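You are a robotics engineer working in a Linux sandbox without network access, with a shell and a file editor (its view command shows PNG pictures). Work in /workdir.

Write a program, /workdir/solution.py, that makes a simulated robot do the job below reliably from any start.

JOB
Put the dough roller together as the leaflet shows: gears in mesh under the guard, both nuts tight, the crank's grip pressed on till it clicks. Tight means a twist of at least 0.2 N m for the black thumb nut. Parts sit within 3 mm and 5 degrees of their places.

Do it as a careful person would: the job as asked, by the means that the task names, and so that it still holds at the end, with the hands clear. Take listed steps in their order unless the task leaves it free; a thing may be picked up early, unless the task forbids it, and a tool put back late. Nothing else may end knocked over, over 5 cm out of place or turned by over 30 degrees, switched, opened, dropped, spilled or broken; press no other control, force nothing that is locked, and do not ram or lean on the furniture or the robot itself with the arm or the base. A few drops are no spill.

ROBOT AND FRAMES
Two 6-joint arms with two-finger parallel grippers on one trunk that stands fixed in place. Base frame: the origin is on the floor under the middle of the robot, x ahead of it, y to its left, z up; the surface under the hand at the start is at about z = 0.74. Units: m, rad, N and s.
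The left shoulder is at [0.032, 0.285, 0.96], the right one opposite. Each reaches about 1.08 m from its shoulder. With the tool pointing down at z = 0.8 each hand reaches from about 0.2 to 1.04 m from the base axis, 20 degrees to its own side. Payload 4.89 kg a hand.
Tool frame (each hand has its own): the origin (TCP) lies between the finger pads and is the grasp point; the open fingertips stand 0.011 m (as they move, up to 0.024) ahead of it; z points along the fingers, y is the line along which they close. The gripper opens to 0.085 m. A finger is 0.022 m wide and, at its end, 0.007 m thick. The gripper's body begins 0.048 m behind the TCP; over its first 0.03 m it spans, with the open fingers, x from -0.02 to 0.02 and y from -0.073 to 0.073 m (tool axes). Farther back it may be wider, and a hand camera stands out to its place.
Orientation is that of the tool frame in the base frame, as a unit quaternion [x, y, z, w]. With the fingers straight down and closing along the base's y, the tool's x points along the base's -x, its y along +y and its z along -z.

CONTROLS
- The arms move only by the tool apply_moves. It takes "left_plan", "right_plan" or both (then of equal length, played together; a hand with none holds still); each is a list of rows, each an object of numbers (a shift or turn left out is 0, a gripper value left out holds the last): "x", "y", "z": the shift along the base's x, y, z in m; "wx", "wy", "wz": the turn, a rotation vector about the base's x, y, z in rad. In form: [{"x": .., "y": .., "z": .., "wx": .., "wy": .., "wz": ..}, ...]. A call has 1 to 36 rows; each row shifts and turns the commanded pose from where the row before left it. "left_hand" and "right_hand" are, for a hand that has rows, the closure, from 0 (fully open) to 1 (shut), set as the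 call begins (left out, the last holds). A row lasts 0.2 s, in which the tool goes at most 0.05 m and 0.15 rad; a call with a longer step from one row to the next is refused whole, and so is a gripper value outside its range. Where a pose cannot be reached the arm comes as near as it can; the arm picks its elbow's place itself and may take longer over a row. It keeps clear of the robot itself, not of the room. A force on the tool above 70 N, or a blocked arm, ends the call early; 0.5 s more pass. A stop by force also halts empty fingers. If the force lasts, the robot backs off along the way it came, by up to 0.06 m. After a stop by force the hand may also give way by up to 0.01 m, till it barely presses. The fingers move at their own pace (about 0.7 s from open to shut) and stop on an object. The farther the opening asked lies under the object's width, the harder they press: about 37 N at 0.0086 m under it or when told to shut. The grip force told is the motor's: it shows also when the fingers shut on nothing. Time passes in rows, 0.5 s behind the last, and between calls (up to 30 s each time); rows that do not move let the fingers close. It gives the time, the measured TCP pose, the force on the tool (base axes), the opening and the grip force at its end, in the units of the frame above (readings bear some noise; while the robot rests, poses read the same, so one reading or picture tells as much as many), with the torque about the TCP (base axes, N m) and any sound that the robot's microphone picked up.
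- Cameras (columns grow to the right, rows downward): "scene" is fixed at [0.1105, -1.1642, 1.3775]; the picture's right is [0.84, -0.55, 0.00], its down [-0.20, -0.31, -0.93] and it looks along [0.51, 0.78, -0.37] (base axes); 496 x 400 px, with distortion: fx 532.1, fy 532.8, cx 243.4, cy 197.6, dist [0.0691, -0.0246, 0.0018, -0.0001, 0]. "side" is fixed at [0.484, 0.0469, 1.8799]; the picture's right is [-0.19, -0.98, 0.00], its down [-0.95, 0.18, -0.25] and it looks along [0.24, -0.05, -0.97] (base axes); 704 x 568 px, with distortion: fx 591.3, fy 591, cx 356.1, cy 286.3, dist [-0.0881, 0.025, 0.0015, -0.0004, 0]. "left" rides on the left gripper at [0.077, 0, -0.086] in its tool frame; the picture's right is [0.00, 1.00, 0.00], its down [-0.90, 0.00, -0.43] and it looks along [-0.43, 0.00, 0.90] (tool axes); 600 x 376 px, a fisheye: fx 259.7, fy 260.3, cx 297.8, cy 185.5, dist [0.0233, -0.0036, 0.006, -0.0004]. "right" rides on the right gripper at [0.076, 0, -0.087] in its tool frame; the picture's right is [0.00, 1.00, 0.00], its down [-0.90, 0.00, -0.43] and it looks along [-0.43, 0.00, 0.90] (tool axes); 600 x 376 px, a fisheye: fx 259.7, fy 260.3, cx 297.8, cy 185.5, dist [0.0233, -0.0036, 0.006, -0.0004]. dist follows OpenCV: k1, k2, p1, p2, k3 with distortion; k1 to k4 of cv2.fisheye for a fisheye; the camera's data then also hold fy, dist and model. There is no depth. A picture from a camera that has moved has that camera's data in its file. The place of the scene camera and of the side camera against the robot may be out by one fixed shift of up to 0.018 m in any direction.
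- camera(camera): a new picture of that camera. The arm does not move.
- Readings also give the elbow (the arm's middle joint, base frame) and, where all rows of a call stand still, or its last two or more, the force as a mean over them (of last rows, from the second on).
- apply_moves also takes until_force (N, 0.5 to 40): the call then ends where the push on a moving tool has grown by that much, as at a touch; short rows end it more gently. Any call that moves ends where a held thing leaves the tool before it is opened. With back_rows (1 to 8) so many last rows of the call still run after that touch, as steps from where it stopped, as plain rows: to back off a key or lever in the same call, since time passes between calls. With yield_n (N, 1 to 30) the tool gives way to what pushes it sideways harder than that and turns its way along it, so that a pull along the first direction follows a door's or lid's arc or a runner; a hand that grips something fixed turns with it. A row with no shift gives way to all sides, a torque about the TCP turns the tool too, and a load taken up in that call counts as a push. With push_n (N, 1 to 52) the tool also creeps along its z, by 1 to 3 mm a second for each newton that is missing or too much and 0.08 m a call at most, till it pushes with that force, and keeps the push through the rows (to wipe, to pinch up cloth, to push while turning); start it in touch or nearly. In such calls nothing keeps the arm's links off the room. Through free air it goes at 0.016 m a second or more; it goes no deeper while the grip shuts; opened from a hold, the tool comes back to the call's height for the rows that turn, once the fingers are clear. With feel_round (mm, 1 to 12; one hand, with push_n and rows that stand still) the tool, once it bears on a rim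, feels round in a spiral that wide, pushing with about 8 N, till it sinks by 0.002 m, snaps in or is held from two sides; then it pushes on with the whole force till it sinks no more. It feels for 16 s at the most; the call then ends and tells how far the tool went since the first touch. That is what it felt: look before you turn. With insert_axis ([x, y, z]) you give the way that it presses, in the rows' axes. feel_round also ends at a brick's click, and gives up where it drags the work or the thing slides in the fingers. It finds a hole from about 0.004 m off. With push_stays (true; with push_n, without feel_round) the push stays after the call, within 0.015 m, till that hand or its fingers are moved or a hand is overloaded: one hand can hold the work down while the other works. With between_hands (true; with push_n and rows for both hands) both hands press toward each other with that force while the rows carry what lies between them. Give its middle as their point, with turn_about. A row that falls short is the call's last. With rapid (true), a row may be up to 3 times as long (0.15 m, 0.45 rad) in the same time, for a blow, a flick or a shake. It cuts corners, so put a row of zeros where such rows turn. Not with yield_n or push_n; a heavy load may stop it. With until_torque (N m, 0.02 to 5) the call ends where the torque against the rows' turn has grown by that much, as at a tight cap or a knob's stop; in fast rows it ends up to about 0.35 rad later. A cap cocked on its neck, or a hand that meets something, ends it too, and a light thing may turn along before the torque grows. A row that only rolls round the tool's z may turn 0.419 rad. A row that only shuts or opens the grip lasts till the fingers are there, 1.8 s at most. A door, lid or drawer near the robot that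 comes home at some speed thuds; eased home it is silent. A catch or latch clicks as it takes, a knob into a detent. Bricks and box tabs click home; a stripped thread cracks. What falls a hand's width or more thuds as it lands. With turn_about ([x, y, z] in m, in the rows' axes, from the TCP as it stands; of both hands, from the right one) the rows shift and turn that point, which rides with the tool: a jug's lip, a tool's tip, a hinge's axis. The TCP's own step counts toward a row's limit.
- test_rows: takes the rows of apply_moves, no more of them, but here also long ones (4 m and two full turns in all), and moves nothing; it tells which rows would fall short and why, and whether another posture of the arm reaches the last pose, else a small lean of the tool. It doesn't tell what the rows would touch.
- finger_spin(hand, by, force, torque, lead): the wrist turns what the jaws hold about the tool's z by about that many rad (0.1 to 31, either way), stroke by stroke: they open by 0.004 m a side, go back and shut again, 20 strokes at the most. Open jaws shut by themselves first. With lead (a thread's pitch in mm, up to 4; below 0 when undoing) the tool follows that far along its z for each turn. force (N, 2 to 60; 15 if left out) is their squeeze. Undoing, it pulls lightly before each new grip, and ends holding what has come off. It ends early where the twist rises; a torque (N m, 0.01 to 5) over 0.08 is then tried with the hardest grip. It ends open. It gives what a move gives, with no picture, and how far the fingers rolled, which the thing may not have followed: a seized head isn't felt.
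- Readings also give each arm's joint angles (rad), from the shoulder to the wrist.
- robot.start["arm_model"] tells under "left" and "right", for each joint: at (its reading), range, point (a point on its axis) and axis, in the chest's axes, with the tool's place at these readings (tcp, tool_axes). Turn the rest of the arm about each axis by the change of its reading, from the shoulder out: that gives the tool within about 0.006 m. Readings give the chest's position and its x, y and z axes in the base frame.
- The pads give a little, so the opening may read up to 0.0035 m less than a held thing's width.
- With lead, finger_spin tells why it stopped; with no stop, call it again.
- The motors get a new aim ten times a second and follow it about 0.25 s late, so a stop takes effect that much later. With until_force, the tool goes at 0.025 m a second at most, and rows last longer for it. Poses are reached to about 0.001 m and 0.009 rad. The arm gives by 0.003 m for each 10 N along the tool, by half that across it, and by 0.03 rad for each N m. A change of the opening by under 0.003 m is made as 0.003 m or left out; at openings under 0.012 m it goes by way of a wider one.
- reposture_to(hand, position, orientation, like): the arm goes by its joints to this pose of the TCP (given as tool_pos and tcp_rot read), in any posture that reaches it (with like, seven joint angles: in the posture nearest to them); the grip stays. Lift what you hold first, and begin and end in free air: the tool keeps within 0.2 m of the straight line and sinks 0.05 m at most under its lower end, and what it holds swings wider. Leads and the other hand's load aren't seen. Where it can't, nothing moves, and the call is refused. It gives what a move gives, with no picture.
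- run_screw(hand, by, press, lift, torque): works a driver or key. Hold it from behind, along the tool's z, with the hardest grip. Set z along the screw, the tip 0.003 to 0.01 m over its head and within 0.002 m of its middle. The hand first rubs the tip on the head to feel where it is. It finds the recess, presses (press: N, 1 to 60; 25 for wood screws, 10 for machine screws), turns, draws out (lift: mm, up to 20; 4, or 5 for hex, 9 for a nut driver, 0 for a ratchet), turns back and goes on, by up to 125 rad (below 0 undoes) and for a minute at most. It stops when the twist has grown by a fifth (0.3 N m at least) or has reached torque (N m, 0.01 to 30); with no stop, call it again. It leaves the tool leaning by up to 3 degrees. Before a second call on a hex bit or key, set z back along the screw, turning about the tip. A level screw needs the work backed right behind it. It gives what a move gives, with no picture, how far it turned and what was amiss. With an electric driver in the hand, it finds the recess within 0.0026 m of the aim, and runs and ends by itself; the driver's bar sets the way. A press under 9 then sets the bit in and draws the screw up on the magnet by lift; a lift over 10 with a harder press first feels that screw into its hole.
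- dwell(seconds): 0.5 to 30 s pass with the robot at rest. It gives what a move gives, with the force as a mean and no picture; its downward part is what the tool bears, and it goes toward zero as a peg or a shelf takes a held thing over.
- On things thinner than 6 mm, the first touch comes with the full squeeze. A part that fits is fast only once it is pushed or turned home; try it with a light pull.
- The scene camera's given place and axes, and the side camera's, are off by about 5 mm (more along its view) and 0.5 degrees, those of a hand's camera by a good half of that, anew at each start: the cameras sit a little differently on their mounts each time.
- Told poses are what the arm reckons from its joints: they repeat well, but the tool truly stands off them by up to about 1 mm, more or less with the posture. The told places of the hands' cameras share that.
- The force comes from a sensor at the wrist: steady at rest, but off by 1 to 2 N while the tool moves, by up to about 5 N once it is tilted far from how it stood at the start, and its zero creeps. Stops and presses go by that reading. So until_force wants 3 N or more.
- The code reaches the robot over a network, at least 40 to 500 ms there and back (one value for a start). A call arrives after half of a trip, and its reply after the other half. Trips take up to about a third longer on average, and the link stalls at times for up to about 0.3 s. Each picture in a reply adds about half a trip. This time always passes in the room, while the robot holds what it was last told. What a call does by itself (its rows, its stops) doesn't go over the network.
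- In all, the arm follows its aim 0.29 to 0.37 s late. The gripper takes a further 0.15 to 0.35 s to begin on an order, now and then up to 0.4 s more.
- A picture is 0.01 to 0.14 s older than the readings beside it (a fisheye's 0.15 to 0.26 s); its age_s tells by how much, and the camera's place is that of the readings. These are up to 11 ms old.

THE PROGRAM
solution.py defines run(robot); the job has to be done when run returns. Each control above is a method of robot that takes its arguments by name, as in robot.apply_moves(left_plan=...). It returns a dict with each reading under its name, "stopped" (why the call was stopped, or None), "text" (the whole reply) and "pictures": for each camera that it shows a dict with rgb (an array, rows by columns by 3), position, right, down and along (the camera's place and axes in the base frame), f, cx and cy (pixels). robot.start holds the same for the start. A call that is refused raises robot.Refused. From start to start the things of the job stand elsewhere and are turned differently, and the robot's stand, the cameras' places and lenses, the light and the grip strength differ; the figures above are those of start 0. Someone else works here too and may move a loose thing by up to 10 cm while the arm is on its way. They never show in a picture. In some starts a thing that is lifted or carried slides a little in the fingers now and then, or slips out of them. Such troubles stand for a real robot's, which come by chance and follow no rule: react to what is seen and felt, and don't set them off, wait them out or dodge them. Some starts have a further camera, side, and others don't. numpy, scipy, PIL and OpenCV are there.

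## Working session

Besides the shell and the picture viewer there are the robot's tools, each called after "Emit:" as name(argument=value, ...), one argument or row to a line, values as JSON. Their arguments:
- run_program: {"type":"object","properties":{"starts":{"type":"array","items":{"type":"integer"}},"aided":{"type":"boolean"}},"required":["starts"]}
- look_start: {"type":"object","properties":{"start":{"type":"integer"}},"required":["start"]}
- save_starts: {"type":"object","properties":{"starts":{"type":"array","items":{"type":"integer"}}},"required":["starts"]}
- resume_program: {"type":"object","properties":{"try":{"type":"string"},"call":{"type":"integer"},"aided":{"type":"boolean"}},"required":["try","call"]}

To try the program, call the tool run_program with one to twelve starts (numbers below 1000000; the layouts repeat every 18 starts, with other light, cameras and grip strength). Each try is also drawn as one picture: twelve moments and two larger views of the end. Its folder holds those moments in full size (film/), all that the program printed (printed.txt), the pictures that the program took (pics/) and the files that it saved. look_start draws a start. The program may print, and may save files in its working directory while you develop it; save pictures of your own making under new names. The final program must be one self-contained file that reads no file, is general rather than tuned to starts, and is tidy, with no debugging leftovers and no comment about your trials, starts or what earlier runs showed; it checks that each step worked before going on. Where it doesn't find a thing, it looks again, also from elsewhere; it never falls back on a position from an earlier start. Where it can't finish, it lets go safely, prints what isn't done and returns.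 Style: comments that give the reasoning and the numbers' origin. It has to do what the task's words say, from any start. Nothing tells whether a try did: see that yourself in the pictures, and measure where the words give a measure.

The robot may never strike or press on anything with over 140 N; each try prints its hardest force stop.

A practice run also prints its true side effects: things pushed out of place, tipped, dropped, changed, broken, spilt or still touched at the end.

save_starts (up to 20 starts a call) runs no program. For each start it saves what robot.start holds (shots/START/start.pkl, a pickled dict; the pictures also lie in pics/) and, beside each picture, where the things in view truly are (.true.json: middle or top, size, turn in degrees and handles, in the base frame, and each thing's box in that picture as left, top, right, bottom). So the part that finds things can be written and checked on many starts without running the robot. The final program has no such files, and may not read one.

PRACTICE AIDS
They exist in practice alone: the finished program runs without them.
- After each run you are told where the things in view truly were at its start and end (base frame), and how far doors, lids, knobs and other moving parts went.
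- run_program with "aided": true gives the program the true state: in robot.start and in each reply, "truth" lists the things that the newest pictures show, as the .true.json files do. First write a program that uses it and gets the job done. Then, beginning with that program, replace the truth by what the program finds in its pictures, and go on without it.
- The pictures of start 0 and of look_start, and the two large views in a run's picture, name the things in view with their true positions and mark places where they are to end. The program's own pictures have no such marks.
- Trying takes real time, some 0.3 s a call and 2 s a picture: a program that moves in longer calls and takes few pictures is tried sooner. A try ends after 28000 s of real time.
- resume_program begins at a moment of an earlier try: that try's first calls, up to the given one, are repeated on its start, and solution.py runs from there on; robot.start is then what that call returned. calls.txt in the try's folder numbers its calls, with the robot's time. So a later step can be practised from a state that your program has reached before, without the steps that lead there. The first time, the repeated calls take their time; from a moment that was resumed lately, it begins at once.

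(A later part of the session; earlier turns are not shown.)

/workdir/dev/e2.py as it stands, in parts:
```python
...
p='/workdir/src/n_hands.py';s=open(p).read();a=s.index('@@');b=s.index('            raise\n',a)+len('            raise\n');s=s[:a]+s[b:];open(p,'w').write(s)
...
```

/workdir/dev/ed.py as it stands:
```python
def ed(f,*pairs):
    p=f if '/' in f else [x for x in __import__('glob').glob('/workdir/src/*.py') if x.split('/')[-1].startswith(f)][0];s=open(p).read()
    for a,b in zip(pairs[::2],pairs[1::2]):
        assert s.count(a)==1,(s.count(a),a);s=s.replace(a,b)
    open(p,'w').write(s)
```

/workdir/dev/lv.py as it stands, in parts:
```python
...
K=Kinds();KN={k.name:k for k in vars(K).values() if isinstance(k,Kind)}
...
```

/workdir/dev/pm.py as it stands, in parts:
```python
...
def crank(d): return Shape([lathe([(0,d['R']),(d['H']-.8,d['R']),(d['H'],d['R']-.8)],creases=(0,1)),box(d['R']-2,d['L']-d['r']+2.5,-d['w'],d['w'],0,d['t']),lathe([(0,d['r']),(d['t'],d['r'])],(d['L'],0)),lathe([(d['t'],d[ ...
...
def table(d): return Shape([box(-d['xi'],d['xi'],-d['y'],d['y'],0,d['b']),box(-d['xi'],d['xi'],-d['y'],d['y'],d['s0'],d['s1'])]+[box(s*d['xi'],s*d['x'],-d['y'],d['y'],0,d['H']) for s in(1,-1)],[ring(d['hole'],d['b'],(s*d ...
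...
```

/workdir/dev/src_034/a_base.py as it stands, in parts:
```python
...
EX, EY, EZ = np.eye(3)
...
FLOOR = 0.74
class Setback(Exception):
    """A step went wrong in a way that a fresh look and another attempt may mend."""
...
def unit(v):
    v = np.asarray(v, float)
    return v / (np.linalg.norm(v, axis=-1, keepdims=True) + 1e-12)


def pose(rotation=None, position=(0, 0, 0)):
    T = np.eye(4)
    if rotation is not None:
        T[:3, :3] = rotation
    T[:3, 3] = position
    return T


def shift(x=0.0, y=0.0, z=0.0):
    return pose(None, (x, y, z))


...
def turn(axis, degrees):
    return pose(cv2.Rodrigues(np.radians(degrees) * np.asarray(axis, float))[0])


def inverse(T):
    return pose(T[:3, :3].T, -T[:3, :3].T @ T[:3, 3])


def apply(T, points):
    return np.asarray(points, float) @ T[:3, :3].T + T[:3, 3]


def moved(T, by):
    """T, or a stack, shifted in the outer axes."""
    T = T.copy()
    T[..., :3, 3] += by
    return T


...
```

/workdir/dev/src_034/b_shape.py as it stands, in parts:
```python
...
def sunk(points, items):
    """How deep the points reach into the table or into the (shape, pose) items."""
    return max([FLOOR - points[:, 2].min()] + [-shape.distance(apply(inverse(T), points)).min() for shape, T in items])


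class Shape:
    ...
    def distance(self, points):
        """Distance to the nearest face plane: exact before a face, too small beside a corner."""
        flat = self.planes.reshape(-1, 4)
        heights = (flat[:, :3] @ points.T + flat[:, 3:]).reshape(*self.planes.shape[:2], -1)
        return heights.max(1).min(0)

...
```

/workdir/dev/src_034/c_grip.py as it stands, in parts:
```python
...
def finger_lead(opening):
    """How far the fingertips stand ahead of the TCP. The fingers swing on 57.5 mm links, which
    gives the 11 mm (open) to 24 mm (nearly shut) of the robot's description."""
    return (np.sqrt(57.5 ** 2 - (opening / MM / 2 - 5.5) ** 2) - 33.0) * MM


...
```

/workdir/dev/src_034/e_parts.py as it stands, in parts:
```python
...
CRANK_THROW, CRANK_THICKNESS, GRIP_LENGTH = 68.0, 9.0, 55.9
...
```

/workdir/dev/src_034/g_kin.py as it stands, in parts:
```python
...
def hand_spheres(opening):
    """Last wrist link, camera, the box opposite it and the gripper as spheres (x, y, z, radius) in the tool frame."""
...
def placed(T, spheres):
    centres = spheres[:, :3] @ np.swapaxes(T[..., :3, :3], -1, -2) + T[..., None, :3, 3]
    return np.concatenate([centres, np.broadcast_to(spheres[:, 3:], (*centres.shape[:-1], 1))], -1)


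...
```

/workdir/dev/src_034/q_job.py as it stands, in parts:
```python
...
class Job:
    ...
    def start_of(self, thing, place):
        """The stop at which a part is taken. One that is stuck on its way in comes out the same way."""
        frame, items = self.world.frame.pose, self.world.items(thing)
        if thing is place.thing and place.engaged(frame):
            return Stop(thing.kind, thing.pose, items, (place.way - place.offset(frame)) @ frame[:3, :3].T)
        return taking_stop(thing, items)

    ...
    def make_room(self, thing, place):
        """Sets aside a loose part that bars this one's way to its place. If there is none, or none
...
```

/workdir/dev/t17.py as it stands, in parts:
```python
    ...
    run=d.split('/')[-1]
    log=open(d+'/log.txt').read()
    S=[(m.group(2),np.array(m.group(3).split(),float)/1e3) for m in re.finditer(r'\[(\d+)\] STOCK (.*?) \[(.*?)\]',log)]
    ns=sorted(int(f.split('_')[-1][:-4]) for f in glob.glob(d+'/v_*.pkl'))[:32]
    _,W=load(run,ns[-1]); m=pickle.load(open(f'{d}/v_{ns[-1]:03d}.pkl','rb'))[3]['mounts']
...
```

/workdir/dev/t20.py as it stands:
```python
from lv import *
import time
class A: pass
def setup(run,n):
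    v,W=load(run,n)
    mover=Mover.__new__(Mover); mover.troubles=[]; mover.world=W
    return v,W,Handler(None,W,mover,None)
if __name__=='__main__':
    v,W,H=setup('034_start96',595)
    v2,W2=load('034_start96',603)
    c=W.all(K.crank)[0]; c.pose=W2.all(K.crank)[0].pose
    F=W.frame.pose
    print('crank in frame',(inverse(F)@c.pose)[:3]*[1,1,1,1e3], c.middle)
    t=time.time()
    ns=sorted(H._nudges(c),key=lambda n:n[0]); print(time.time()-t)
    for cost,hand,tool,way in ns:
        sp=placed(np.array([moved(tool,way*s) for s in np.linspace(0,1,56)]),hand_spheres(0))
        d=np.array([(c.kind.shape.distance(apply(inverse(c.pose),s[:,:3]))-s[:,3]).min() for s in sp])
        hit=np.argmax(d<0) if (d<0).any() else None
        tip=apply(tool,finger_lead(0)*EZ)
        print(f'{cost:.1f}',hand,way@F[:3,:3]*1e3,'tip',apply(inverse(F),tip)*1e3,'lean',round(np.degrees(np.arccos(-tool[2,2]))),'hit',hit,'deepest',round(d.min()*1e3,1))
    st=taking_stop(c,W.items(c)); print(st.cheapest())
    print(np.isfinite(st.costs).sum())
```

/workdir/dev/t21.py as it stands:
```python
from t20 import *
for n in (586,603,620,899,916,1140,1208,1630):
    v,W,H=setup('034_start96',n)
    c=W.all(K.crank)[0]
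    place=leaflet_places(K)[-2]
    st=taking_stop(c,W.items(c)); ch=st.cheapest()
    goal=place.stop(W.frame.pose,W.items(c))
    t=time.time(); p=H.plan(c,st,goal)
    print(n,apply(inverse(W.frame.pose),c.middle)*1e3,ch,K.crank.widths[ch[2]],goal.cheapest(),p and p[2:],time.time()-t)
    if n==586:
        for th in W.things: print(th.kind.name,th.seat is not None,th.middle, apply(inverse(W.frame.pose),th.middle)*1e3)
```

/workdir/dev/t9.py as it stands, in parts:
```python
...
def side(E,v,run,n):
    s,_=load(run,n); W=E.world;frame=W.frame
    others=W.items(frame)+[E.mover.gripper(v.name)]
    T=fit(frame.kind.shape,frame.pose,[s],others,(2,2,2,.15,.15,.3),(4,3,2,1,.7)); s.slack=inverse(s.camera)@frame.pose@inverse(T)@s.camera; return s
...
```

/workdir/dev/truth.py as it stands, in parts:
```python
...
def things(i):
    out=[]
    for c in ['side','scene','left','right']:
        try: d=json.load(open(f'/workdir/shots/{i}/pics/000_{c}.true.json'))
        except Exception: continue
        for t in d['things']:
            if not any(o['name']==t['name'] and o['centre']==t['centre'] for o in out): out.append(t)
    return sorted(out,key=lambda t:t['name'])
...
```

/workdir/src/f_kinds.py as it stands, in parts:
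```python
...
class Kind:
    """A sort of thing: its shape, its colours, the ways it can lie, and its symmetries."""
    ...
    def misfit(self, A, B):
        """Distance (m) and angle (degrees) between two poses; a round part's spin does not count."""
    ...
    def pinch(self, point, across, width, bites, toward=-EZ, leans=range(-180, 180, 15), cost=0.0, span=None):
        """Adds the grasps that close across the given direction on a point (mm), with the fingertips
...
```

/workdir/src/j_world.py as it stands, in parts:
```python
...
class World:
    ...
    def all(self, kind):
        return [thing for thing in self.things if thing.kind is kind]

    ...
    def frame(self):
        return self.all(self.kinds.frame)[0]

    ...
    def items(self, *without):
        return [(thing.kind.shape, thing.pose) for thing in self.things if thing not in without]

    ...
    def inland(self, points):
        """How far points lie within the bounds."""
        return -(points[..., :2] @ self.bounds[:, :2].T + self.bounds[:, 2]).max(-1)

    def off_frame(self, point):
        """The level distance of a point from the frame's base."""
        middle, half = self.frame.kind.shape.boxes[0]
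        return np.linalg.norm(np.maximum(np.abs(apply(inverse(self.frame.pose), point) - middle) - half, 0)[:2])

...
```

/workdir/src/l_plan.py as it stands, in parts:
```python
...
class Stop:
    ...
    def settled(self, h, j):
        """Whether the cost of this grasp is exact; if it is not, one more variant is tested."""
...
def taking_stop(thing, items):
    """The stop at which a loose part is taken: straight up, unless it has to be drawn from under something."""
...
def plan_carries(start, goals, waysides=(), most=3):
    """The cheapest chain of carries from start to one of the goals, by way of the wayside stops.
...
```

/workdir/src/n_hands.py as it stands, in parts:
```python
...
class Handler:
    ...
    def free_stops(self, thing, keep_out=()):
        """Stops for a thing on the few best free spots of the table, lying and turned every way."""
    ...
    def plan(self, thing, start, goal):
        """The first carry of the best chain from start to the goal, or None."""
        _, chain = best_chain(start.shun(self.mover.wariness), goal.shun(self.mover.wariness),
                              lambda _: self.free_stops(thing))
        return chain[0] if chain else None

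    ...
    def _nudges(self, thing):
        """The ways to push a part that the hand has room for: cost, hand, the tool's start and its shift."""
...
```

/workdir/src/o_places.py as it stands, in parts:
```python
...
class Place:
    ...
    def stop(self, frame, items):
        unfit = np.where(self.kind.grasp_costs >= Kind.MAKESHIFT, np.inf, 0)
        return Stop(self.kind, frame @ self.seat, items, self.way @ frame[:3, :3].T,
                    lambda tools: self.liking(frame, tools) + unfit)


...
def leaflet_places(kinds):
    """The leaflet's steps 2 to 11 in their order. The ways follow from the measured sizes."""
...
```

```bash
cd /workdir/dev; cat > _e.py <<'E'
from ed import ed
ed('f_','''        # On its side, with no room''','''        # Leaning pads reach 6.5 mm past it with a corner. That clears the table, and turns the crank from its side.
        for lean, bite in ((45, -2), (60, 1)):
            self.crank.pinch((CRANK_THROW, 0, 22), EX, 8, [bite], leans=(lean, -lean), cost=2)
        # On its side, with no room''')
E
python3 _e.py; python3 t21.py | grep -v "False\|True"
cat > t23.py <<'E'
# Monte Carlo: parts fallen near the frame; is there a plan, or do nudges lead to one?
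from t20 import *
import re
rng=np.random.default_rng(int(sys.argv[1])); N=int(sys.argv[2])
runs=sorted(glob.glob('/workdir/runs/034_*')+glob.glob('/workdir/runs/033_*'))
only=sys.argv[3:] 
def states(d):
    out=[];last=None
    vs=sorted(int(f.split('_')[-1][:-4]) for f in glob.glob(d+'/v_*.pkl'))
    for line in open(d+'/log.txt'):
        m=re.match(r'\[(\d+)\] STEP do (.*) t=',line)
        if m and m[2]!=last: last=m[2]; out.append((m[2],min(v for v in vs if v>int(m[1]))))
    return out
res={}
for it in range(N):
    d=runs[rng.integers(len(runs))]; S=[s for s in states(d) if not only or any(o in s[0] for o in only)]; name,n=S[rng.integers(len(S))]
    v,W,H=setup(d.split('/')[-1],n)
    places=[p for p in leaflet_places(K) if p.name==name]; F=W.frame.pose
    places=[p for p in places if not any(t.kind is p.kind and p.kind.misfit(t.seat,p.seat)[0]<.01 for t in W.fitted)]
    if not places: continue
    place=places[0]; kind=place.kind
    c=[t for t in W.loose if t.kind is kind][0]
    for _ in range(500):
        r=rng.integers(len(kind.rests))
        T=shift(*(F[:2,3]+rng.uniform(-.24,.24,2)),FLOOR)@turn(EZ,rng.uniform(0,360))@kind.rests[r]
        c.pose=T
        if W.off_frame(c.middle)<.03+kind.shape.radius and sunk(c.points+.0005*EZ,W.items(c))<-.0002 and all(kind.shape.distance(apply(inverse(T),t.points)).min()>0 for t in W.things if t is not c) and W.inland(c.middle)>-.03: break
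    else: continue
    at0=apply(inverse(F),c.middle)[:2]*1e3
    J=Job.__new__(Job);J.world=W;J.handler=H;J.kinds=K; acts=[]; t0=time.time()
    def set_aside(thing,keep_out):
        start=taking_stop(thing,W.items(thing)); _,chain=plan_carries(start,H.free_stops(thing,keep_out) or [start])
        if not chain or chain[0][1] is start: return False
        thing.pose=chain[0][1].pose; acts.append('A'); return True
    def nudge(thing):
        _,hand,tool,way=min(H._nudges(thing),key=lambda n:n[0],default=(None,)*4)
        if hand is None: raise Setback('x')
        thing.pose=moved(thing.pose,way-.005*unit(way)); acts.append('N')
    H.set_aside=set_aside;H.nudge=nudge; out='LOOP'
    try:
        for k in range(10):
            goal=place.stop(F,W.items(c)); p=H.plan(c,J.start_of(c,place),goal)
            if p is None: J.make_room(c,place); continue
            if p[1] is goal: out='ok';break
            c.pose=p[1].pose; acts.append('c')
    except Setback: out='STUCK'
    print(out,kind.name,'rest',r,''.join(acts),d.split('/')[-1],n,at0.round(),round(time.time()-t0),flush=True)
    if out!='ok': pickle.dump((d.split('/')[-1],n,W.things.index(c),T,place.name,place.seat),open(f'/tmp/mc_{sys.argv[1]}_{it}.pkl','wb'))
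E
(OMP_NUM_THREADS=1 timeout 520 python3 t23.py 1 400 > d1.txt 2>&1 & OMP_NUM_THREADS=1 timeout 520 python3 t23.py 2 400 > d2.txt 2>&1; wait); cat d1.txt d2.txt | wc -l; cat d1.txt d2.txt | grep -v "^ok" | sort | head -70
```

```text
586 [-150.1    48.72    9.28] (np.float32(2.9440212), np.int64(0), np.int64(85)) 0.008 (np.float32(1.1451687), np.int64(1), np.int64(6)) (np.int64(1), np.int64(142)) 0.392824649810791
603 [-150.17   48.01    9.77] (np.float32(3.5943656), np.int64(0), np.int64(85)) 0.008 (np.float32(1.1451687), np.int64(1), np.int64(6)) (np.int64(1), np.int64(142)) 0.37647318840026855
620 [-149.06   49.12    6.58] (np.float32(11.537377), np.int64(0), np.int64(152)) 0.009000000000000001 (np.float32(1.1451687), np.int64(1), np.int64(6)) (np.int64(1), np.int64(153)) 0.9883184432983398
899 [-135.43   19.84    8.94] (np.float32(11.989928), np.int64(0), np.int64(157)) 0.009000000000000001 (np.float32(1.14548), np.int64(1), np.int64(6)) (np.int64(1), np.int64(157)) 0.831615686416626
916 [-135.46   18.87    9.92] (np.float32(3.7586074), np.int64(1), np.int64(147)) 0.008 (np.float32(1.14548), np.int64(1), np.int64(6)) (np.int64(1), np.int64(142)) 0.33825039863586426
1140 [-133.96   82.76    8.86] (np.float32(11.6224375), np.int64(0), np.int64(153)) 0.009000000000000001 (np.float32(1.1453342), np.int64(1), np.int64(6)) (np.int64(1), np.int64(153)) 0.7829203605651855
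1208 [-153.82   80.47    9.3 ] (np.float32(2.6397846), np.int64(0), np.int64(81)) 0.008 (np.float32(1.1453342), np.int64(1), np.int64(6)) (np.int64(1), np.int64(142)) 0.3014190196990967
1630 [-153.64   81.25   10.02] (np.float32(2.883962), np.int64(0), np.int64(85)) 0.008 (np.float32(1.1451225), np.int64(1), np.int64(6)) (np.int64(1), np.int64(147)) 0.3224155902862549
115
LOOP dough table rest 3 NNNNNNNNNN 033_start20 363 [-217. -116.] 32
LOOP dough table rest 3 NNNNNNNNNN 033_start85 452 [244. -80.] 26
LOOP drive roller rest 0 NNNNNNNNNN 033_start47 75 [154. -77.] 8
LOOP thumb nut rest 1 NNNNNNNNNN 033_start51 320 [164. -88.] 101
LOOP thumb nut rest 1 NNNNNNNNNN 033_start52 317 [  17. -139.] 128
LOOP thumb nut rest 1 NNNNNNNNNN 033_start55 354 [ -4. 121.] 99
LOOP thumb nut rest 1 NNNNNNNNNN 033_start86 367 [-130.   42.] 60
LOOP thumb nut rest 1 NNNNNNNNNN 034_start107 329 [167. 117.] 108
LOOP thumb nut rest 1 NNNNNNNNNN 034_start91 332 [ 32. 128.] 102
LOOP thumb nut rest 1 NNNNNNNNNN 034_start95 389 [ 37. 134.] 133
STUCK dough table rest 3 NNNNNN 033_start51 379 [224. 104.] 19
STUCK dough table rest 3 NNNNNNNN 034_start100 382 [228.  66.] 24
STUCK top roller rest 0 NNN 033_start47 180 [-18. 210.] 9
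```

```bash
cd /workdir; sed -n 1,92p src/e_parts.py; cat dev/d1.txt dev/d2.txt | grep "^ok" | sed -E 's/ 03[34]_.*//' | sort | uniq -c | sort -k3,4 | awk '{printf "%s | ", $0} NR%3==0{print ""}' | tr -s ' '
```

```text
# ---------------------------------------------------------------------------------------------
# The parts. All sizes (mm) were measured by fitting these shapes to close-up pictures.
# The frame's origin is on the table midway between the posts; its x runs to the gears' end.
# ---------------------------------------------------------------------------------------------

BASE_TOP, LEDGE, POST_TOP, STUD_TOP = 14.0, 104.0, 166.0, 186.5
POST_X, STUD_Y = 82.0, 20.0
# Heights at which the fitted parts come to rest.
DRIVE_AXIS, BRONZE_FOOT, TOP_AXIS = 98.1, 104.8, 133.8
KEEPER_FOOT, PLATE_FOOT, NUT_FOOT, GUARD_FOOT, TABLE_FOOT = 140.8, 166.7, 174.9, 15.0, 15.0
# Where the drive roller's hexagon begins, and where the crank's hub comes to rest on it.
SHOULDER, HUB_FACE = -94.0, -95.0
CRANK_THROW, CRANK_THICKNESS, GRIP_LENGTH = 68.0, 9.0, 55.9


def notched(side, seat, top, half_width, chamfer, x0, x1):
    """One side of a shaft's seat: a wall with a chamfered lip and a bevel at its foot."""
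    wall = [(6.4, seat), (half_width, seat), (half_width, top), (6.4 + chamfer, top), (6.4, top - chamfer)]
    bevel = [(6.4, seat), (3.0, seat), (6.4, seat + 3.4)]
    return [prism([(side * y, z) for y, z in section], x0, x1, "x") for section in (wall, bevel)]


def frame_shape():
    solids = [prism(rounded(-97.8, 129.8, -94.9, 94.9, 11.5), 0, BASE_TOP + 0.1),
              box(98.6, 113.6, -23.9, 23.9, BASE_TOP + 0.1, 28.3),
              box(118.9, 124.2, -20, 20, BASE_TOP + 0.1, 28.3)]
    for s in (1, -1):
        x0, x1 = s * 75.4, s * 88.6
        solids += [box(x0, x1, -27.85, 27.85, BASE_TOP + 0.1, 91.3),
                   lathe([(POST_TOP, 3), (STUD_TOP - 1, 3), (STUD_TOP, 2)], (s * POST_X, -s * STUD_Y), creases=(2,))]
        for t in (1, -1):
            prong = [(12.1, LEDGE), (27.85, LEDGE), (27.85, POST_TOP), (14.1, POST_TOP), (12.1, POST_TOP - 2)]
            solids += [prism([(t * y, z) for y, z in prong], x0, x1, "x"),
                       lathe([(BASE_TOP, 4.9), (26, 4.9), (29, 3.1)], (s * 45, t * 60), creases=(0, 1)),
                       *notched(t, 91.3, LEDGE, 27.85, 2, x0, x1)]
    return Shape(solids, step=3)


def hexagon():
    """The drive roller's end, 10 mm across its flats, and the chamfer at its tip."""
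    corner = np.arange(6) * np.pi / 3
    section = np.c_[np.cos(corner), np.sin(corner)]
    rim, tip = along_axis(*5.8 * section.T, -113.5, "x"), along_axis(*4.5 * section.T, -115, "x")
    return [prism(5.8 * section, -113.5, SHOULDER, "x"), Solid(np.r_[rim, tip], [*zip(tip, np.roll(tip, 1, 0))])]


def roller_shape(drive):
    """Along x as in the frame. A tooth points along z; so does a flat of the drive roller's hexagon."""
    solids = [lathe([(-71.6, 15.9), (-70.7, 16.9), (70.7, 16.9), (71.6, 15.9)], axis="x", creases=(1, 2)),
              lathe([(71.6, 6), (96.9, 6)], axis="x"),
              lathe([(SHOULDER if drive else -92.3, 6), (-71.6, 6)], axis="x"),
              lathe([(96.9, 14), (106.9, 14)], axis="x", creases=())]
    solids += hexagon() * drive
    tooth = np.array([(13.5, -2.6), (17, -2.3), (20.2, -0.7), (20.2, 0.7), (17, 2.3), (13.5, 2.6)])
    solids += [prism(tooth @ turn(EZ, 30 * k)[:2, :2], 96.9, 106.9, "x") for k in range(12)]
    return Shape(solids, step=2.5)


def block_shape(height, seat=None):
    solids = [box(-10.45, 10.45, -11.25, 11.25, 0, seat or height)]
    for t in (1, -1):
        solids += [box(s * 7.55, s * 10.45, t * 11.25, t * 17.15, 0, height) for s in (1, -1)]
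        if seat:
            solids += notched(t, seat, height, 11.25, 2.6, -10.45, 10.45)
    return Shape(solids, step=1.5)


def guard_shape():
    """Open below and toward -x."""
    return Shape([box(7.5, 10.5, -27.4, 27.4, 0, 146), box(-10.5, 7.5, -24.4, 24.4, 143, 146),
                  box(-10.5, 7.5, 24.4, 27.4, 0, 146), box(-10.5, 7.5, -27.4, -24.4, 0, 146)], step=3)


def plate_shape():
    return Shape([prism(rounded(-91.9, 91.9, -28, 28, 4), 0, 8)],
                 [ring(radius, z, (s * POST_X, -s * STUD_Y)) for s in (1, -1) for z, radius in ((8, 3.4), (0, 4.5))],
                 step=2.5)


def nut_shape():
    return Shape([lathe([(5, 12.95), (14.4, 12.95)]), lathe([(0, 7.8), (5, 7.8)], creases=(0,))],
                 [ring(3.5, 14.4), ring(4.0, 0)], step=1.5)


def dough_table_shape():
    return Shape([box(-64.9, 64.9, -26, 26, 0, 3), box(-64.9, 64.9, -26, 26, 95.5, 98.5),
                  box(64.9, 68.9, -26, 26, 0, 116), box(-68.9, -64.9, -26, 26, 0, 116)],
                 [ring(5.4, z, (s * 45, 0)) for s in (1, -1) for z in (0, 3)], step=3)


 2 ok bronze block rest 1 c | 2 ok bronze block rest 1 cc | 2 ok bronze block rest 2 | 
 2 ok bronze block rest 3 cc | 3 ok bronze block rest 3 c | 10 ok bronze block rest 0 | 
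 1 ok crank grip rest 0 c | 1 ok crank grip rest 2 c | 2 ok crank grip rest 1 | 
 1 ok crank rest 1 c | 7 ok crank rest 0 c | 1 ok dough table rest 0 | 
 1 ok dough table rest 1 c | 2 ok dough table rest 1 | 1 ok drive roller rest 0 A | 
 1 ok drive roller rest 0 Ac | 1 ok drive roller rest 0 N | 8 ok drive roller rest 0 | 
 1 ok guard rest 0 | 1 ok guard rest 2 c | 1 ok guard rest 3 Ac | 
 2 ok guard rest 1 c | 2 ok guard rest 3 c | 2 ok guard rest 4 c | 
 2 ok keeper rest 1 cc | 2 ok keeper rest 2 | 2 ok keeper rest 2 cc | 
 3 ok keeper rest 1 c | 5 ok keeper rest 2 c | 6 ok keeper rest 0 | 
 1 ok thumb nut rest 0 | 2 ok thumb nut rest 2 cc | 2 ok top plate rest 0 N | 
 10 ok top plate rest 0 | 1 ok top roller rest 0 N | 1 ok top roller rest 0 NN | 
 8 ok top roller rest 0 | 
```

```bash
cd /workdir; grep -h -B0 "FIND AGAIN" runs/0{19,2,3}*/log.txt | sed -E 's/^\[[0-9]+\] +//' | sort | uniq -c; grep -h "left the tool" -A8 runs/0{19,2,3}*/log.txt | grep -E "STEP" | sed -E 's/^\[[0-9]+\] +//; s/ t=.*//' | sort | uniq -c; for f in runs/0{19,2,3}*/log.txt; do grep -A1 -H "FIND AGAIN thumb" $f >/dev/null && { echo $f; grep -E "FIND AGAIN thumb" -A6 $f | grep -E "found"; }; done
```

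```text
    212 --
     52 FIND AGAIN bronze block
     82 FIND AGAIN crank
     20 FIND AGAIN crank grip
     13 FIND AGAIN dough table
      1 FIND AGAIN frame
      8 FIND AGAIN guard
      9 FIND AGAIN keeper
     22 FIND AGAIN thumb nut
      6 FIND AGAIN top plate
      2 STEP <lambda> bronze block at the gears' end
      4 STEP do bronze block at the crank's end
      5 STEP do bronze block at the gears' end
      5 STEP do crank
      4 STEP do crank's grip
      8 STEP do dough table
      5 STEP do guard
      2 STEP do keeper at the crank's end
      2 STEP do thumb nut at the gears' end
      3 STEP do top plate
runs/019_start24/log.txt
[349]   found [-46.5  -64.48  -0.01] [ 0.01 -0.   60.  ]
runs/021_start30/log.txt
[418]   found [-161.45  128.13   -0.32] [ -2.67   2.68 -23.5 ]
[439]   found [ 0.28  0.56 -0.49] [  3.2   -0.3  -15.93]
[458]   found [-0.38 -0.45  0.72] [ -5.74   3.05 -87.26]
[477]   found [ 0.3   0.42 -0.26] [  7.51  -5.49 118.49]
[495]   found [-0.2 -0.4  0. ] [-0.02 -0.08 76.05]
[513]   found [-0.03  0.42 -0.39] [  -3.38    2.46 -107.72]
[531]   found [ 0.32 -0.03  0.71] [ -4.15   3.75 -87.87]
[549]   found [-0.22  0.12 -0.38] [  -6.16   10.4  -178.84]
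[567]   found [ 0.1  -0.05 -0.15] [  5.11  -6.19 119.43]
runs/024_start42/log.txt
[515]   found [-33.59 -18.33   1.41] [  -2.78    1.61 -153.16]
[525]   found [-0.21  0.01 -0.05] [ -3.07  -0.04 -74.95]
[573]   found [  36.68  138.75 -162.76] [-54.59  84.39 -76.74]
[583]   found [0.22 0.29 0.34] [23.76 -6.51 -1.56]
[634]   found [-21.61 149.98 -25.17] [-29.12 -37.18  14.66]
[644]   found [0.14 0.24 0.  ] [ 1.63  1.74 -0.48]
runs/028_start42/log.txt
[740]   found [ 1.54 -0.6  13.97] [ -19.52 -174.29    0.14]
runs/029_start62/log.txt
[344]   found [-47.79  42.09  -0.  ] [ -0.02  -0.   -14.99]
runs/030_start69/log.txt
[353]   found [ 294.76 -118.61 -151.36] [  96.55 -100.56  -55.47]
```

```bash
cd /workdir/dev; cat > _e.py <<'E'
from ed import ed
ed('f_','''    def pinch_askew(self):''','''    def pinch_tipping(self, point, across, width, depth, down):
        """Adds grasps that tip a part over from lying with that direction down. The pads lean, and would
        meet the table, so they take it with their leading corner, which ends so deep (mm) under the point."""
        for lean in (-45, -30, 30, 45):
            edge = apply(turn(across, lean + 90 * np.sign(lean)), down)
            self.pinch(point + depth * np.array(down) + 11 * edge, across, width, [0], down, [lean], cost=2)

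    def pinch_askew(self):''','''        # Leaning pads reach 6.5 mm past it with a corner. That clears the table, and turns the crank from its side.
        for lean, bite in ((45, -2), (60, 1)):
            self.crank.pinch((CRANK_THROW, 0, 22), EX, 8, [bite], leans=(lean, -lean), cost=2)
''','''        for down in (EY, -EY):
            self.crank.pinch_tipping((CRANK_THROW, 0, 23), EX, 8, 6.5, down)
''','''        for x in (-66.9, 66.9):
''','''        self.nut.pinch_tipping((0, 0, 9.7), EY, 25.9, 3, EZ)
        for x in (-66.9, 66.9):
            # One that has come to stand on a cheek is taken across its shelf.
            self.table.pinch((0.6 * x, 0, 97), EY, 52, [8], leans=np.sign(x) * np.array([30, 45, 60, 90]),
                             cost=Kind.MAKESHIFT)
''')
ed('l_','most=3','most=4')
E
python3 _e.py; cat > t24.py <<'E'
from t20 import *
for kind in (K.crank,K.nut,K.table):
    print(kind.name,len(kind.grasps))
    for j in range(len(kind.grasps)):
        g=kind.grasps[j]
        if kind.grasp_costs[j]==2 or kind.grasp_costs[j]>=10:
            if kind is K.table and kind.grasp_costs[j]==2: continue
            if kind is K.crank and not (139<j<156): continue
            tip=g@shift(z=finger_lead(kind.widths[j]))
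            if j%2==0: print(j,kind.grasp_costs[j],g[:3,2],apply(tip,[(-.011,0,0),(.011,0,0)]).ravel()*1e3)
E
python3 t24.py
```

```text
crank 200
140 2.0 [0.   0.87 0.5 ] [68.    6.5  23.   68.   -4.5  42.05]
142 2.0 [0.   0.71 0.71] [68.    6.5  23.   68.   -9.06 38.56]
144 2.0 [ 0.   -0.71  0.71] [68.    9.06 38.56 68.   -6.5  23.  ]
146 2.0 [ 0.   -0.87  0.5 ] [68.    4.5  42.05 68.   -6.5  23.  ]
148 10.36 [ 0. -1.  0.] [24.  -3.   4.5 46.  -3.   4.5]
150 10.0 [ 0. -1.  0.] [24.  -6.   4.5 46.  -6.   4.5]
152 10.36 [ 0.26 -0.97  0.  ] [25.15 -5.74  4.5  46.4  -0.05  4.5 ]
154 10.0 [ 0.26 -0.97  0.  ] [25.93 -8.64  4.5  47.18 -2.95  4.5 ]
thumb nut 154
144 2.0 [1. 0. 0.] [  4.  -11.    7.2   4.   11.    7.2]
146 2.0 [-0.71  0.    0.71] [-15.56   0.    -2.86   0.     0.    12.7 ]
148 2.0 [-0.5   0.    0.87] [-19.05   0.     1.7    0.     0.    12.7 ]
150 2.0 [0.5  0.   0.87] [-0.    0.   12.7  19.05  0.    1.7 ]
152 2.0 [0.71 0.   0.71] [-0.    0.   12.7  15.56  0.   -2.86]
dough table 148
0 10.0 [ 0.5   0.   -0.87] [-26.61   0.    95.57 -45.67   0.    84.57]
2 10.0 [ 0.71  0.   -0.71] [-26.7    0.    99.12 -42.26   0.    83.56]
4 10.0 [ 0.87  0.   -0.5 ] [-27.71   0.   102.53 -38.71   0.    83.47]
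6 10.0 [ 1.  0. -0.] [-32.14   0.   108.   -32.14   0.    86.  ]
74 10.0 [-0.5   0.   -0.87] [45.67  0.   84.57 26.61  0.   95.57]
76 10.0 [-0.71  0.   -0.71] [42.26  0.   83.56 26.7   0.   99.12]
78 10.0 [-0.87  0.   -0.5 ] [ 38.71   0.    83.47  27.71   0.   102.53]
80 10.0 [-1.  0. -0.] [ 32.14   0.    86.    32.14   0.   108.  ]
```

```bash
cd /workdir/dev; cat > _e.py <<'E'
from ed import ed
ed('f_','pinch_tipping((CRANK_THROW, 0, 23)','pinch_tipping((CRANK_THROW, 0, 33)')
E
python3 _e.py; python3 t24.py | head -12;  python3 t21.py | grep -v "False\|True"; sed -i 's/for k in range(10):/for k in range(8):/' t23.py; rm -f /tmp/mc_*
(OMP_NUM_THREADS=1 timeout 500 python3 t23.py 3 400 nut crank > d1.txt 2>&1 & OMP_NUM_THREADS=1 timeout 500 python3 t23.py 4 400 table roller > d2.txt 2>&1; wait); cat d1.txt d2.txt | wc -l; cat d1.txt d2.txt | grep -v "^ok" | sort | head -40;  cat d1.txt d2.txt | grep "^ok" | sed -E 's/ 03[34]_.*//' | sort | uniq -c | sort -k3,4 | awk '{printf "%s | ", $0} NR%3==0{print ""}' | tr -s ' '
```

```text
crank 208
140 2.0 [ 0.    0.71 -0.71] [68.   -9.06 17.44 68.    6.5  33.  ]
142 2.0 [ 0.    0.87 -0.5 ] [68.   -4.5  13.95 68.    6.5  33.  ]
144 2.0 [0.   0.87 0.5 ] [68.    6.5  33.   68.   -4.5  52.05]
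146 2.0 [0.   0.71 0.71] [68.    6.5  33.   68.   -9.06 48.56]
148 2.0 [ 0.   -0.71  0.71] [68.    9.06 48.56 68.   -6.5  33.  ]
150 2.0 [ 0.   -0.87  0.5 ] [68.    4.5  52.05 68.   -6.5  33.  ]
152 2.0 [ 0.   -0.87 -0.5 ] [68.   -6.5  33.   68.    4.5  13.95]
154 2.0 [ 0.   -0.71 -0.71] [68.   -6.5  33.   68.    9.06 17.44]
thumb nut 154
144 2.0 [1. 0. 0.] [  4.  -11.    7.2   4.   11.    7.2]
146 2.0 [-0.71  0.    0.71] [-15.56   0.    -2.86   0.     0.    12.7 ]
586 [-150.1    48.72    9.28] (np.float32(2.9440212), np.int64(0), np.int64(85)) 0.008 (np.float32(1.1451687), np.int64(1), np.int64(6)) (np.int64(1), np.int64(154)) 0.3629302978515625
603 [-150.17   48.01    9.77] (np.float32(3.5943656), np.int64(0), np.int64(85)) 0.008 (np.float32(1.1451687), np.int64(1), np.int64(6)) (np.int64(1), np.int64(154)) 0.3582322597503662
620 [-149.06   49.12    6.58] (np.float32(11.537377), np.int64(0), np.int64(160)) 0.009000000000000001 (np.float32(1.1451687), np.int64(1), np.int64(6)) (np.int64(1), np.int64(161)) 0.8925571441650391
899 [-135.43   19.84    8.94] (np.float32(11.989928), np.int64(0), np.int64(165)) 0.009000000000000001 (np.float32(1.14548), np.int64(1), np.int64(6)) (np.int64(1), np.int64(165)) 0.8613190650939941
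916 [-135.46   18.87    9.92] (np.float32(3.7835755), np.int64(1), np.int64(153)) 0.008 (np.float32(1.14548), np.int64(1), np.int64(6)) (np.int64(1), np.int64(154)) 0.38956642150878906
1140 [-133.96   82.76    8.86] (np.float32(11.6224375), np.int64(0), np.int64(161)) 0.009000000000000001 (np.float32(1.1453342), np.int64(1), np.int64(6)) (np.int64(1), np.int64(161)) 0.8307313919067383
1208 [-153.82   80.47    9.3 ] (np.float32(2.6397846), np.int64(0), np.int64(81)) 0.008 (np.float32(1.1453342), np.int64(1), np.int64(6)) (np.int64(0), np.int64(81)) 0.9009392261505127
1630 [-153.64   81.25   10.02] (np.float32(2.883962), np.int64(0), np.int64(85)) 0.008 (np.float32(1.1451225), np.int64(1), np.int64(6)) (np.int64(1), np.int64(154)) 0.3479301929473877
459
LOOP dough table rest 2 NNNNNNNN 034_start100 382 [151.  97.] 23
LOOP dough table rest 3 NNNNNNNN 033_start51 379 [168. 197.] 21
LOOP dough table rest 3 NNNNNNNN 033_start86 452 [180. 139.] 22
LOOP dough table rest 3 NNNNNNNN 034_start94 377 [ 165. -162.] 17
LOOP drive roller rest 0 NNNNNNNN 034_start94 77 [ -39. -170.] 18
LOOP thumb nut rest 1 NNNNNNNN 033_start20 334 [ -31. -113.] 60
LOOP thumb nut rest 1 NNNNNNNN 033_start51 320 [-52. 109.] 42
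LOOP thumb nut rest 1 NNNNNNNN 034_start100 355 [-126.  118.] 61
LOOP thumb nut rest 1 NNNNNNNN 034_start95 363 [-119.   79.] 103
STUCK dough table rest 0 N 034_start94 377 [-117. -203.] 6
STUCK dough table rest 3 NNN 034_start102 575 [ 175. -148.] 7
STUCK dough table rest 3 NNNNN 034_start92 388 [ -35. -202.] 16
STUCK drive roller rest 0  033_start20 75 [-142. -146.] 2
STUCK drive roller rest 0  033_start47 75 [218. 203.] 3
STUCK drive roller rest 0  033_start55 75 [  28. -234.] 1
STUCK drive roller rest 0  034_start94 77 [ -34. -182.] 2
STUCK drive roller rest 0  034_start99 75 [  26. -180.] 2
STUCK drive roller rest 0  034_start99 75 [  76. -230.] 2
STUCK drive roller rest 0 N 033_start47 75 [ 56. 237.] 4
STUCK drive roller rest 0 N 034_start92 75 [ -72. -230.] 3
STUCK drive roller rest 0 NN 034_start94 77 [ -85. -225.] 6
STUCK drive roller rest 0 NN 034_start94 77 [-152. -115.] 7
STUCK drive roller rest 0 NNN 033_start47 75 [114. 167.] 7
STUCK drive roller rest 0 NNNNN 034_start90 128 [226.  80.] 11
STUCK thumb nut rest 1 NNN 033_start85 425 [  -1. -140.] 22
STUCK top roller rest 0  033_start47 180 [ 50. 188.] 2
STUCK top roller rest 0  033_start51 165 [-19. 205.] 2
STUCK top roller rest 0  034_start93 189 [  82. -209.] 3
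STUCK top roller rest 0  034_start93 189 [-205.   92.] 2
STUCK top roller rest 0  034_start94 157 [ -19. -171.] 2
STUCK top roller rest 0  034_start94 157 [-152. -165.] 2
STUCK top roller rest 0  034_start99 160 [  96. -214.] 2
STUCK top roller rest 0  034_start99 160 [ -11. -205.] 2
STUCK top roller rest 0  034_start99 160 [ 186. -206.] 4
STUCK top roller rest 0 N 033_start47 180 [-28. 178.] 4
STUCK top roller rest 0 NN 033_start51 165 [-48. 202.] 10
STUCK top roller rest 0 NN 034_start99 160 [  40. -190.] 7
STUCK top roller rest 0 NN 034_start99 160 [  91. -211.] 6
STUCK top roller rest 0 NNN 034_start99 160 [ 122. -192.] 8
 1 ok bronze block rest 1 c | 1 ok bronze block rest 1 cc | 2 ok bronze block rest 0 | 
 2 ok bronze block rest 3 cc | 1 ok crank grip rest 1 c | 2 ok crank grip rest 1 | 
 3 ok crank grip rest 0 c | 3 ok crank grip rest 2 c | 1 ok crank rest 1 c | 
 2 ok crank rest 2 c | 2 ok crank rest 2 cc | 5 ok crank rest 0 c | 
 1 ok dough table rest 0 c | 1 ok dough table rest 1 Ncc | 1 ok dough table rest 2 NNNNcc | 
 1 ok dough table rest 2 Nc | 1 ok dough table rest 2 Ncc | 1 ok dough table rest 3 Ac | 
 2 ok dough table rest 2 ccc | 2 ok dough table rest 3 Ncc | 6 ok dough table rest 1 | 
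 6 ok dough table rest 3 cc | 10 ok dough table rest 2 cc | 14 ok dough table rest 1 c | 
 29 ok dough table rest 0 | 29 ok dough table rest 2 c | 30 ok dough table rest 3 c | 
 1 ok drive roller rest 0 NN | 5 ok drive roller rest 0 N | 11 ok drive roller rest 0 A | 
 103 ok drive roller rest 0 | 1 ok keeper rest 2 | 1 ok keeper rest 2 cc | 
 2 ok keeper rest 0 c | 3 ok keeper rest 1 cc | 4 ok keeper rest 0 | 
 4 ok keeper rest 1 c | 4 ok keeper rest 2 c | 1 ok thumb nut rest 0 | 
 1 ok thumb nut rest 2 Ncc | 2 ok thumb nut rest 0 c | 2 ok thumb nut rest 2 c | 
 4 ok thumb nut rest 2 cc | 1 ok top roller rest 0 N | 1 ok top roller rest 0 NN | 
 1 ok top roller rest 0 NNN | 1 ok top roller rest 0 NNNNNN | 2 ok top roller rest 0 A | 
 106 ok top roller rest 0 | 
```

```bash
cd /workdir/dev; diff -r src_034 ../src | grep -c '^[<>]'; cat > t25.py <<'E'
from t20 import *
v,W,H=setup('034_start100',355)
c=[t for t in W.loose if t.kind is K.nut][0]
fs=H.free_stops(c); print(len(fs))
for s in fs[:16]:
    fin=[j for j in range(len(K.nut.grasps)) if np.isfinite(s.best[:,j]).any()]
    ok=[]
    for j in fin:
        for h in (0,1):
            while np.isfinite(s.best[h,j]) and not s.settled(h,j): pass
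        if np.isfinite(s.best[:,j]).any(): ok.append(j)
    print(s.pose[:3,2].round(1),(s.pose[2,3]-FLOOR)*1e3,len(fin),len(ok),[j for j in fin if j>=144],[j for j in ok if j>=144])
for j in range(146,154,2):
    T=shift(z=FLOOR)@K.nut.rests[1]@K.nut.grasps[j]; sp=placed(T,hand_spheres(.0259)); print(j,((sp[:,2]-sp[:,3]).min()-FLOOR)*1e3,-T[2,2])
E
python3 t25.py
```

```text
87
56
[0. 0. 1.] 0.0 30 30 [] []
[ 0. -0. -1.] 14.40001831486526 16 16 [146, 147, 148, 149, 150, 151, 152, 153] [146, 147, 148, 149, 150, 151, 152, 153]
[1. 0. 0.] 12.949999999992134 98 74 [144, 145] [144, 145]
[0.9 0.5 0. ] 12.949999999992134 98 60 [144, 145] [144, 145]
[0.5 0.9 0. ] 12.949999999992134 98 86 [144, 145] [144, 145]
[0. 1. 0.] 12.949999999992134 98 98 [144, 145] [144, 145]
[-0.5  0.9  0. ] 12.949999999992134 98 92 [144, 145] [144, 145]
[-0.9  0.5  0. ] 12.949999999992134 98 74 [144, 145] [144, 145]
[-1.  0.  0.] 12.949999999992134 98 74 [144, 145] [144, 145]
[-0.9 -0.5  0. ] 12.949999999992134 98 60 [144, 145] [144, 145]
[-0.5 -0.9  0. ] 12.949999999992134 98 86 [144, 145] [144, 145]
[-0. -1.  0.] 12.949999999992134 98 98 [144, 145] [144, 145]
[ 0.5 -0.9  0. ] 12.949999999992134 98 92 [144, 145] [144, 145]
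[ 0.9 -0.5  0. ] 12.949999999992134 98 74 [144, 145] [144, 145]
[0. 0. 1.] 0.0 30 30 [] []
[ 0. -0. -1.] 14.40001831486526 16 16 [146, 147, 148, 149, 150, 151, 152, 153] [146, 147, 148, 149, 150, 151, 152, 153]
146 1.907097588411455 0.7071067811851331
148 1.8830035091186303 0.8660254037827065
150 1.8830035091186303 0.8660254037827065
152 1.907097588411455 0.7071067811851331
```

```bash
cd /workdir/dev; cat > _e.py <<'E'
from ed import ed
ed('f_','''    def pinch_tipping(self, point, across, width, depth, down):
        """Adds grasps that tip a part over from lying with that direction down. The pads lean, and would
        meet the table, so they take it with their leading corner, which ends so deep (mm) under the point."""
        for lean in (-45, -30, 30, 45):
            edge = apply(turn(across, lean + 90 * np.sign(lean)), down)
            self.pinch(point + depth * np.array(down) + 11 * edge, across, width, [0], down, [lean], cost=2)

''','','''        for down in (EY, -EY):
            self.crank.pinch_tipping((CRANK_THROW, 0, 33), EX, 8, 6.5, down)
''','''        # Leaning pads reach 6.5 mm past it with a corner. That clears the table, and turns the crank from its side.
        for lean, bite in ((45, -2), (60, 1)):
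            self.crank.pinch((CRANK_THROW, 0, 23), EX, 8, [bite], leans=(lean, -lean), cost=2)
''','''        self.nut.pinch_tipping((0, 0, 9.7), EY, 25.9, 3, EZ)
''','''        # This turns a nut from its back on to its side: the pads' corners clear the table by 2 mm in both poses.
        self.nut.pinch((0, 0, 1.3), EY, 25.9, [5], leans=(-135, 135), cost=2)
''')
E
python3 _e.py; python3 t25.py 2>&1 | head -6; sed -n '/^def refine/,/^def /p' ../src/i_find.py; sed -n '/^def fit(/,/^def /p' ../src/*.py;  sed -n '/^def judge/,/^def /p' ../src/*.py
```

```text
56
[0. 0. 1.] 0.0 30 30 [] []
[ 0. -0. -1.] 14.40001831486526 12 12 [146, 147, 148, 149] [146, 147, 148, 149]
[1. 0. 0.] 12.949999999992134 102 74 [144, 145, 146, 147, 148, 149] [144, 145]
[0.9 0.5 0. ] 12.949999999992134 102 62 [144, 145, 146, 147, 148, 149] [144, 145, 146, 149]
[0.5 0.9 0. ] 12.949999999992134 102 90 [144, 145, 146, 147, 148, 149] [144, 145, 146, 147, 148, 149]
def refine(kind, T, views, others, off, rests=(), askew=0.15, lead=0.0):
    """Fits a thing that lies within off (mm) of T and within askew (mm and degrees) of its height
    and level, also the other ways round (those that rests allow, if it lies flat), over which earlier
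    views give T a lead in credit. Returns the best pose, its quality and its lead."""
    give = (off, off, askew, askew, askew, 8)
    reaches = [reach for reach in (12, 8, 5, 3) if reach <= off] + [2, 1]
    T = fit(kind.shape, T, views, others, give, reaches)
    flips = T @ kind.flips if askew > 1 else flipped(kind, T, rests)
    rivals = [T] + [fit(kind.shape, U, views, others, give, reaches[-3:]) for U in flips]
    if len(rivals) > 1:
        # A pose that reaches into something by more than the error of the views is the less likely.
        credits = np.array([sum(credit(kind, U, view, others) for view in views) + lead * (U is T)
                            - 60 * ramp(sunk(apply(U, kind.spheres[:, :3]), others), 2 * MM, 5 * MM) for U in rivals])
        T, lead = rivals[credits.argmax()], np.diff(np.sort(credits))[-1]
    return T, judge(kind, T, views, others)[0], lead


def fit_roll(kind, T, views, others, rolls):
def fit(shape, T, views, others, give, reaches, axes=np.eye(3), pivot=None):
    """The pose near T at which the shape's edges best match the views'.

    give holds how far T may be off along (mm) and about (degrees) the three axes, which pass
    through the shape's middle or a pivot in its frame. reaches holds how far (mm) edges are
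    looked for in each round."""
    basis = np.kron(np.eye(2), axes)
    # Neighbouring samples err alike, so each counts as if it were 1.5 px off, not 0.3.
    prior = (1.5 / (np.asarray(give, float) * np.repeat([MM, np.pi / 180], 3))) ** 2
    middle = shift(*(shape.middle if pivot is None else pivot))
    start, seen_at, edges = T @ middle, None, []
    for reach in reaches:
        if seen_at is None or np.abs(apply(T, shape.corners) - apply(seen_at, shape.corners)).max() > 1.5 * MM:
            seen_at, edges = T, [(view, view.visible_edges(shape, T, others)) for view in views]
        origin, terms = (T @ middle)[:3, 3], []
        for view, samples in edges:
            if len(samples[0]):
                pixels = float(np.clip(reach * MM * view.pixels_per_metre(origin), 2, 14))
                points, rates, offsets, strength = view.edge_terms(T, samples, pixels)
                scale = max(0.5, pixels / 3)
                terms.append(np.c_[twist_rows(points, rates, origin) @ basis, offsets, strength, 0 * offsets + scale])
        if not terms:
            break
        terms = np.concatenate(terms)
        step, _ = robust_step(terms[:, :6], *terms[:, 6:].T, prior, twist_between(T @ middle, start) @ basis)
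        T = twisted(T @ middle, basis @ step) @ inverse(middle)
    return T


def edge_support(shape, T, view, others):
def judge(kind, T, views, others):
    """How well the views bear out a kind at T, from 0 to 1, and the weight of the evidence.

    The weight grows with each edge sample that is found and shrinks with each that is missing,
    so it tells between two poses that look much alike."""
    support = np.concatenate([np.zeros(0)] + [edge_support(kind.shape, T, view, others)[0] for view in views])
    shares = []
    for colour, points in kind.patches:
        points = apply(T, points)
        matches = [view.sample(view.colour(colour), view.project(points[free])[None])[0] / 255
                   for view in views for free in [view.free(points, others)] if free.any()]
        shares += [np.concatenate(matches).mean()] if matches else []
    if len(support) < 8:
        return 0.0, -1e3
    return support.mean() * np.sqrt(min(shares, default=1)), (support - 0.4).sum()


def credit(kind, T, view, others):
```

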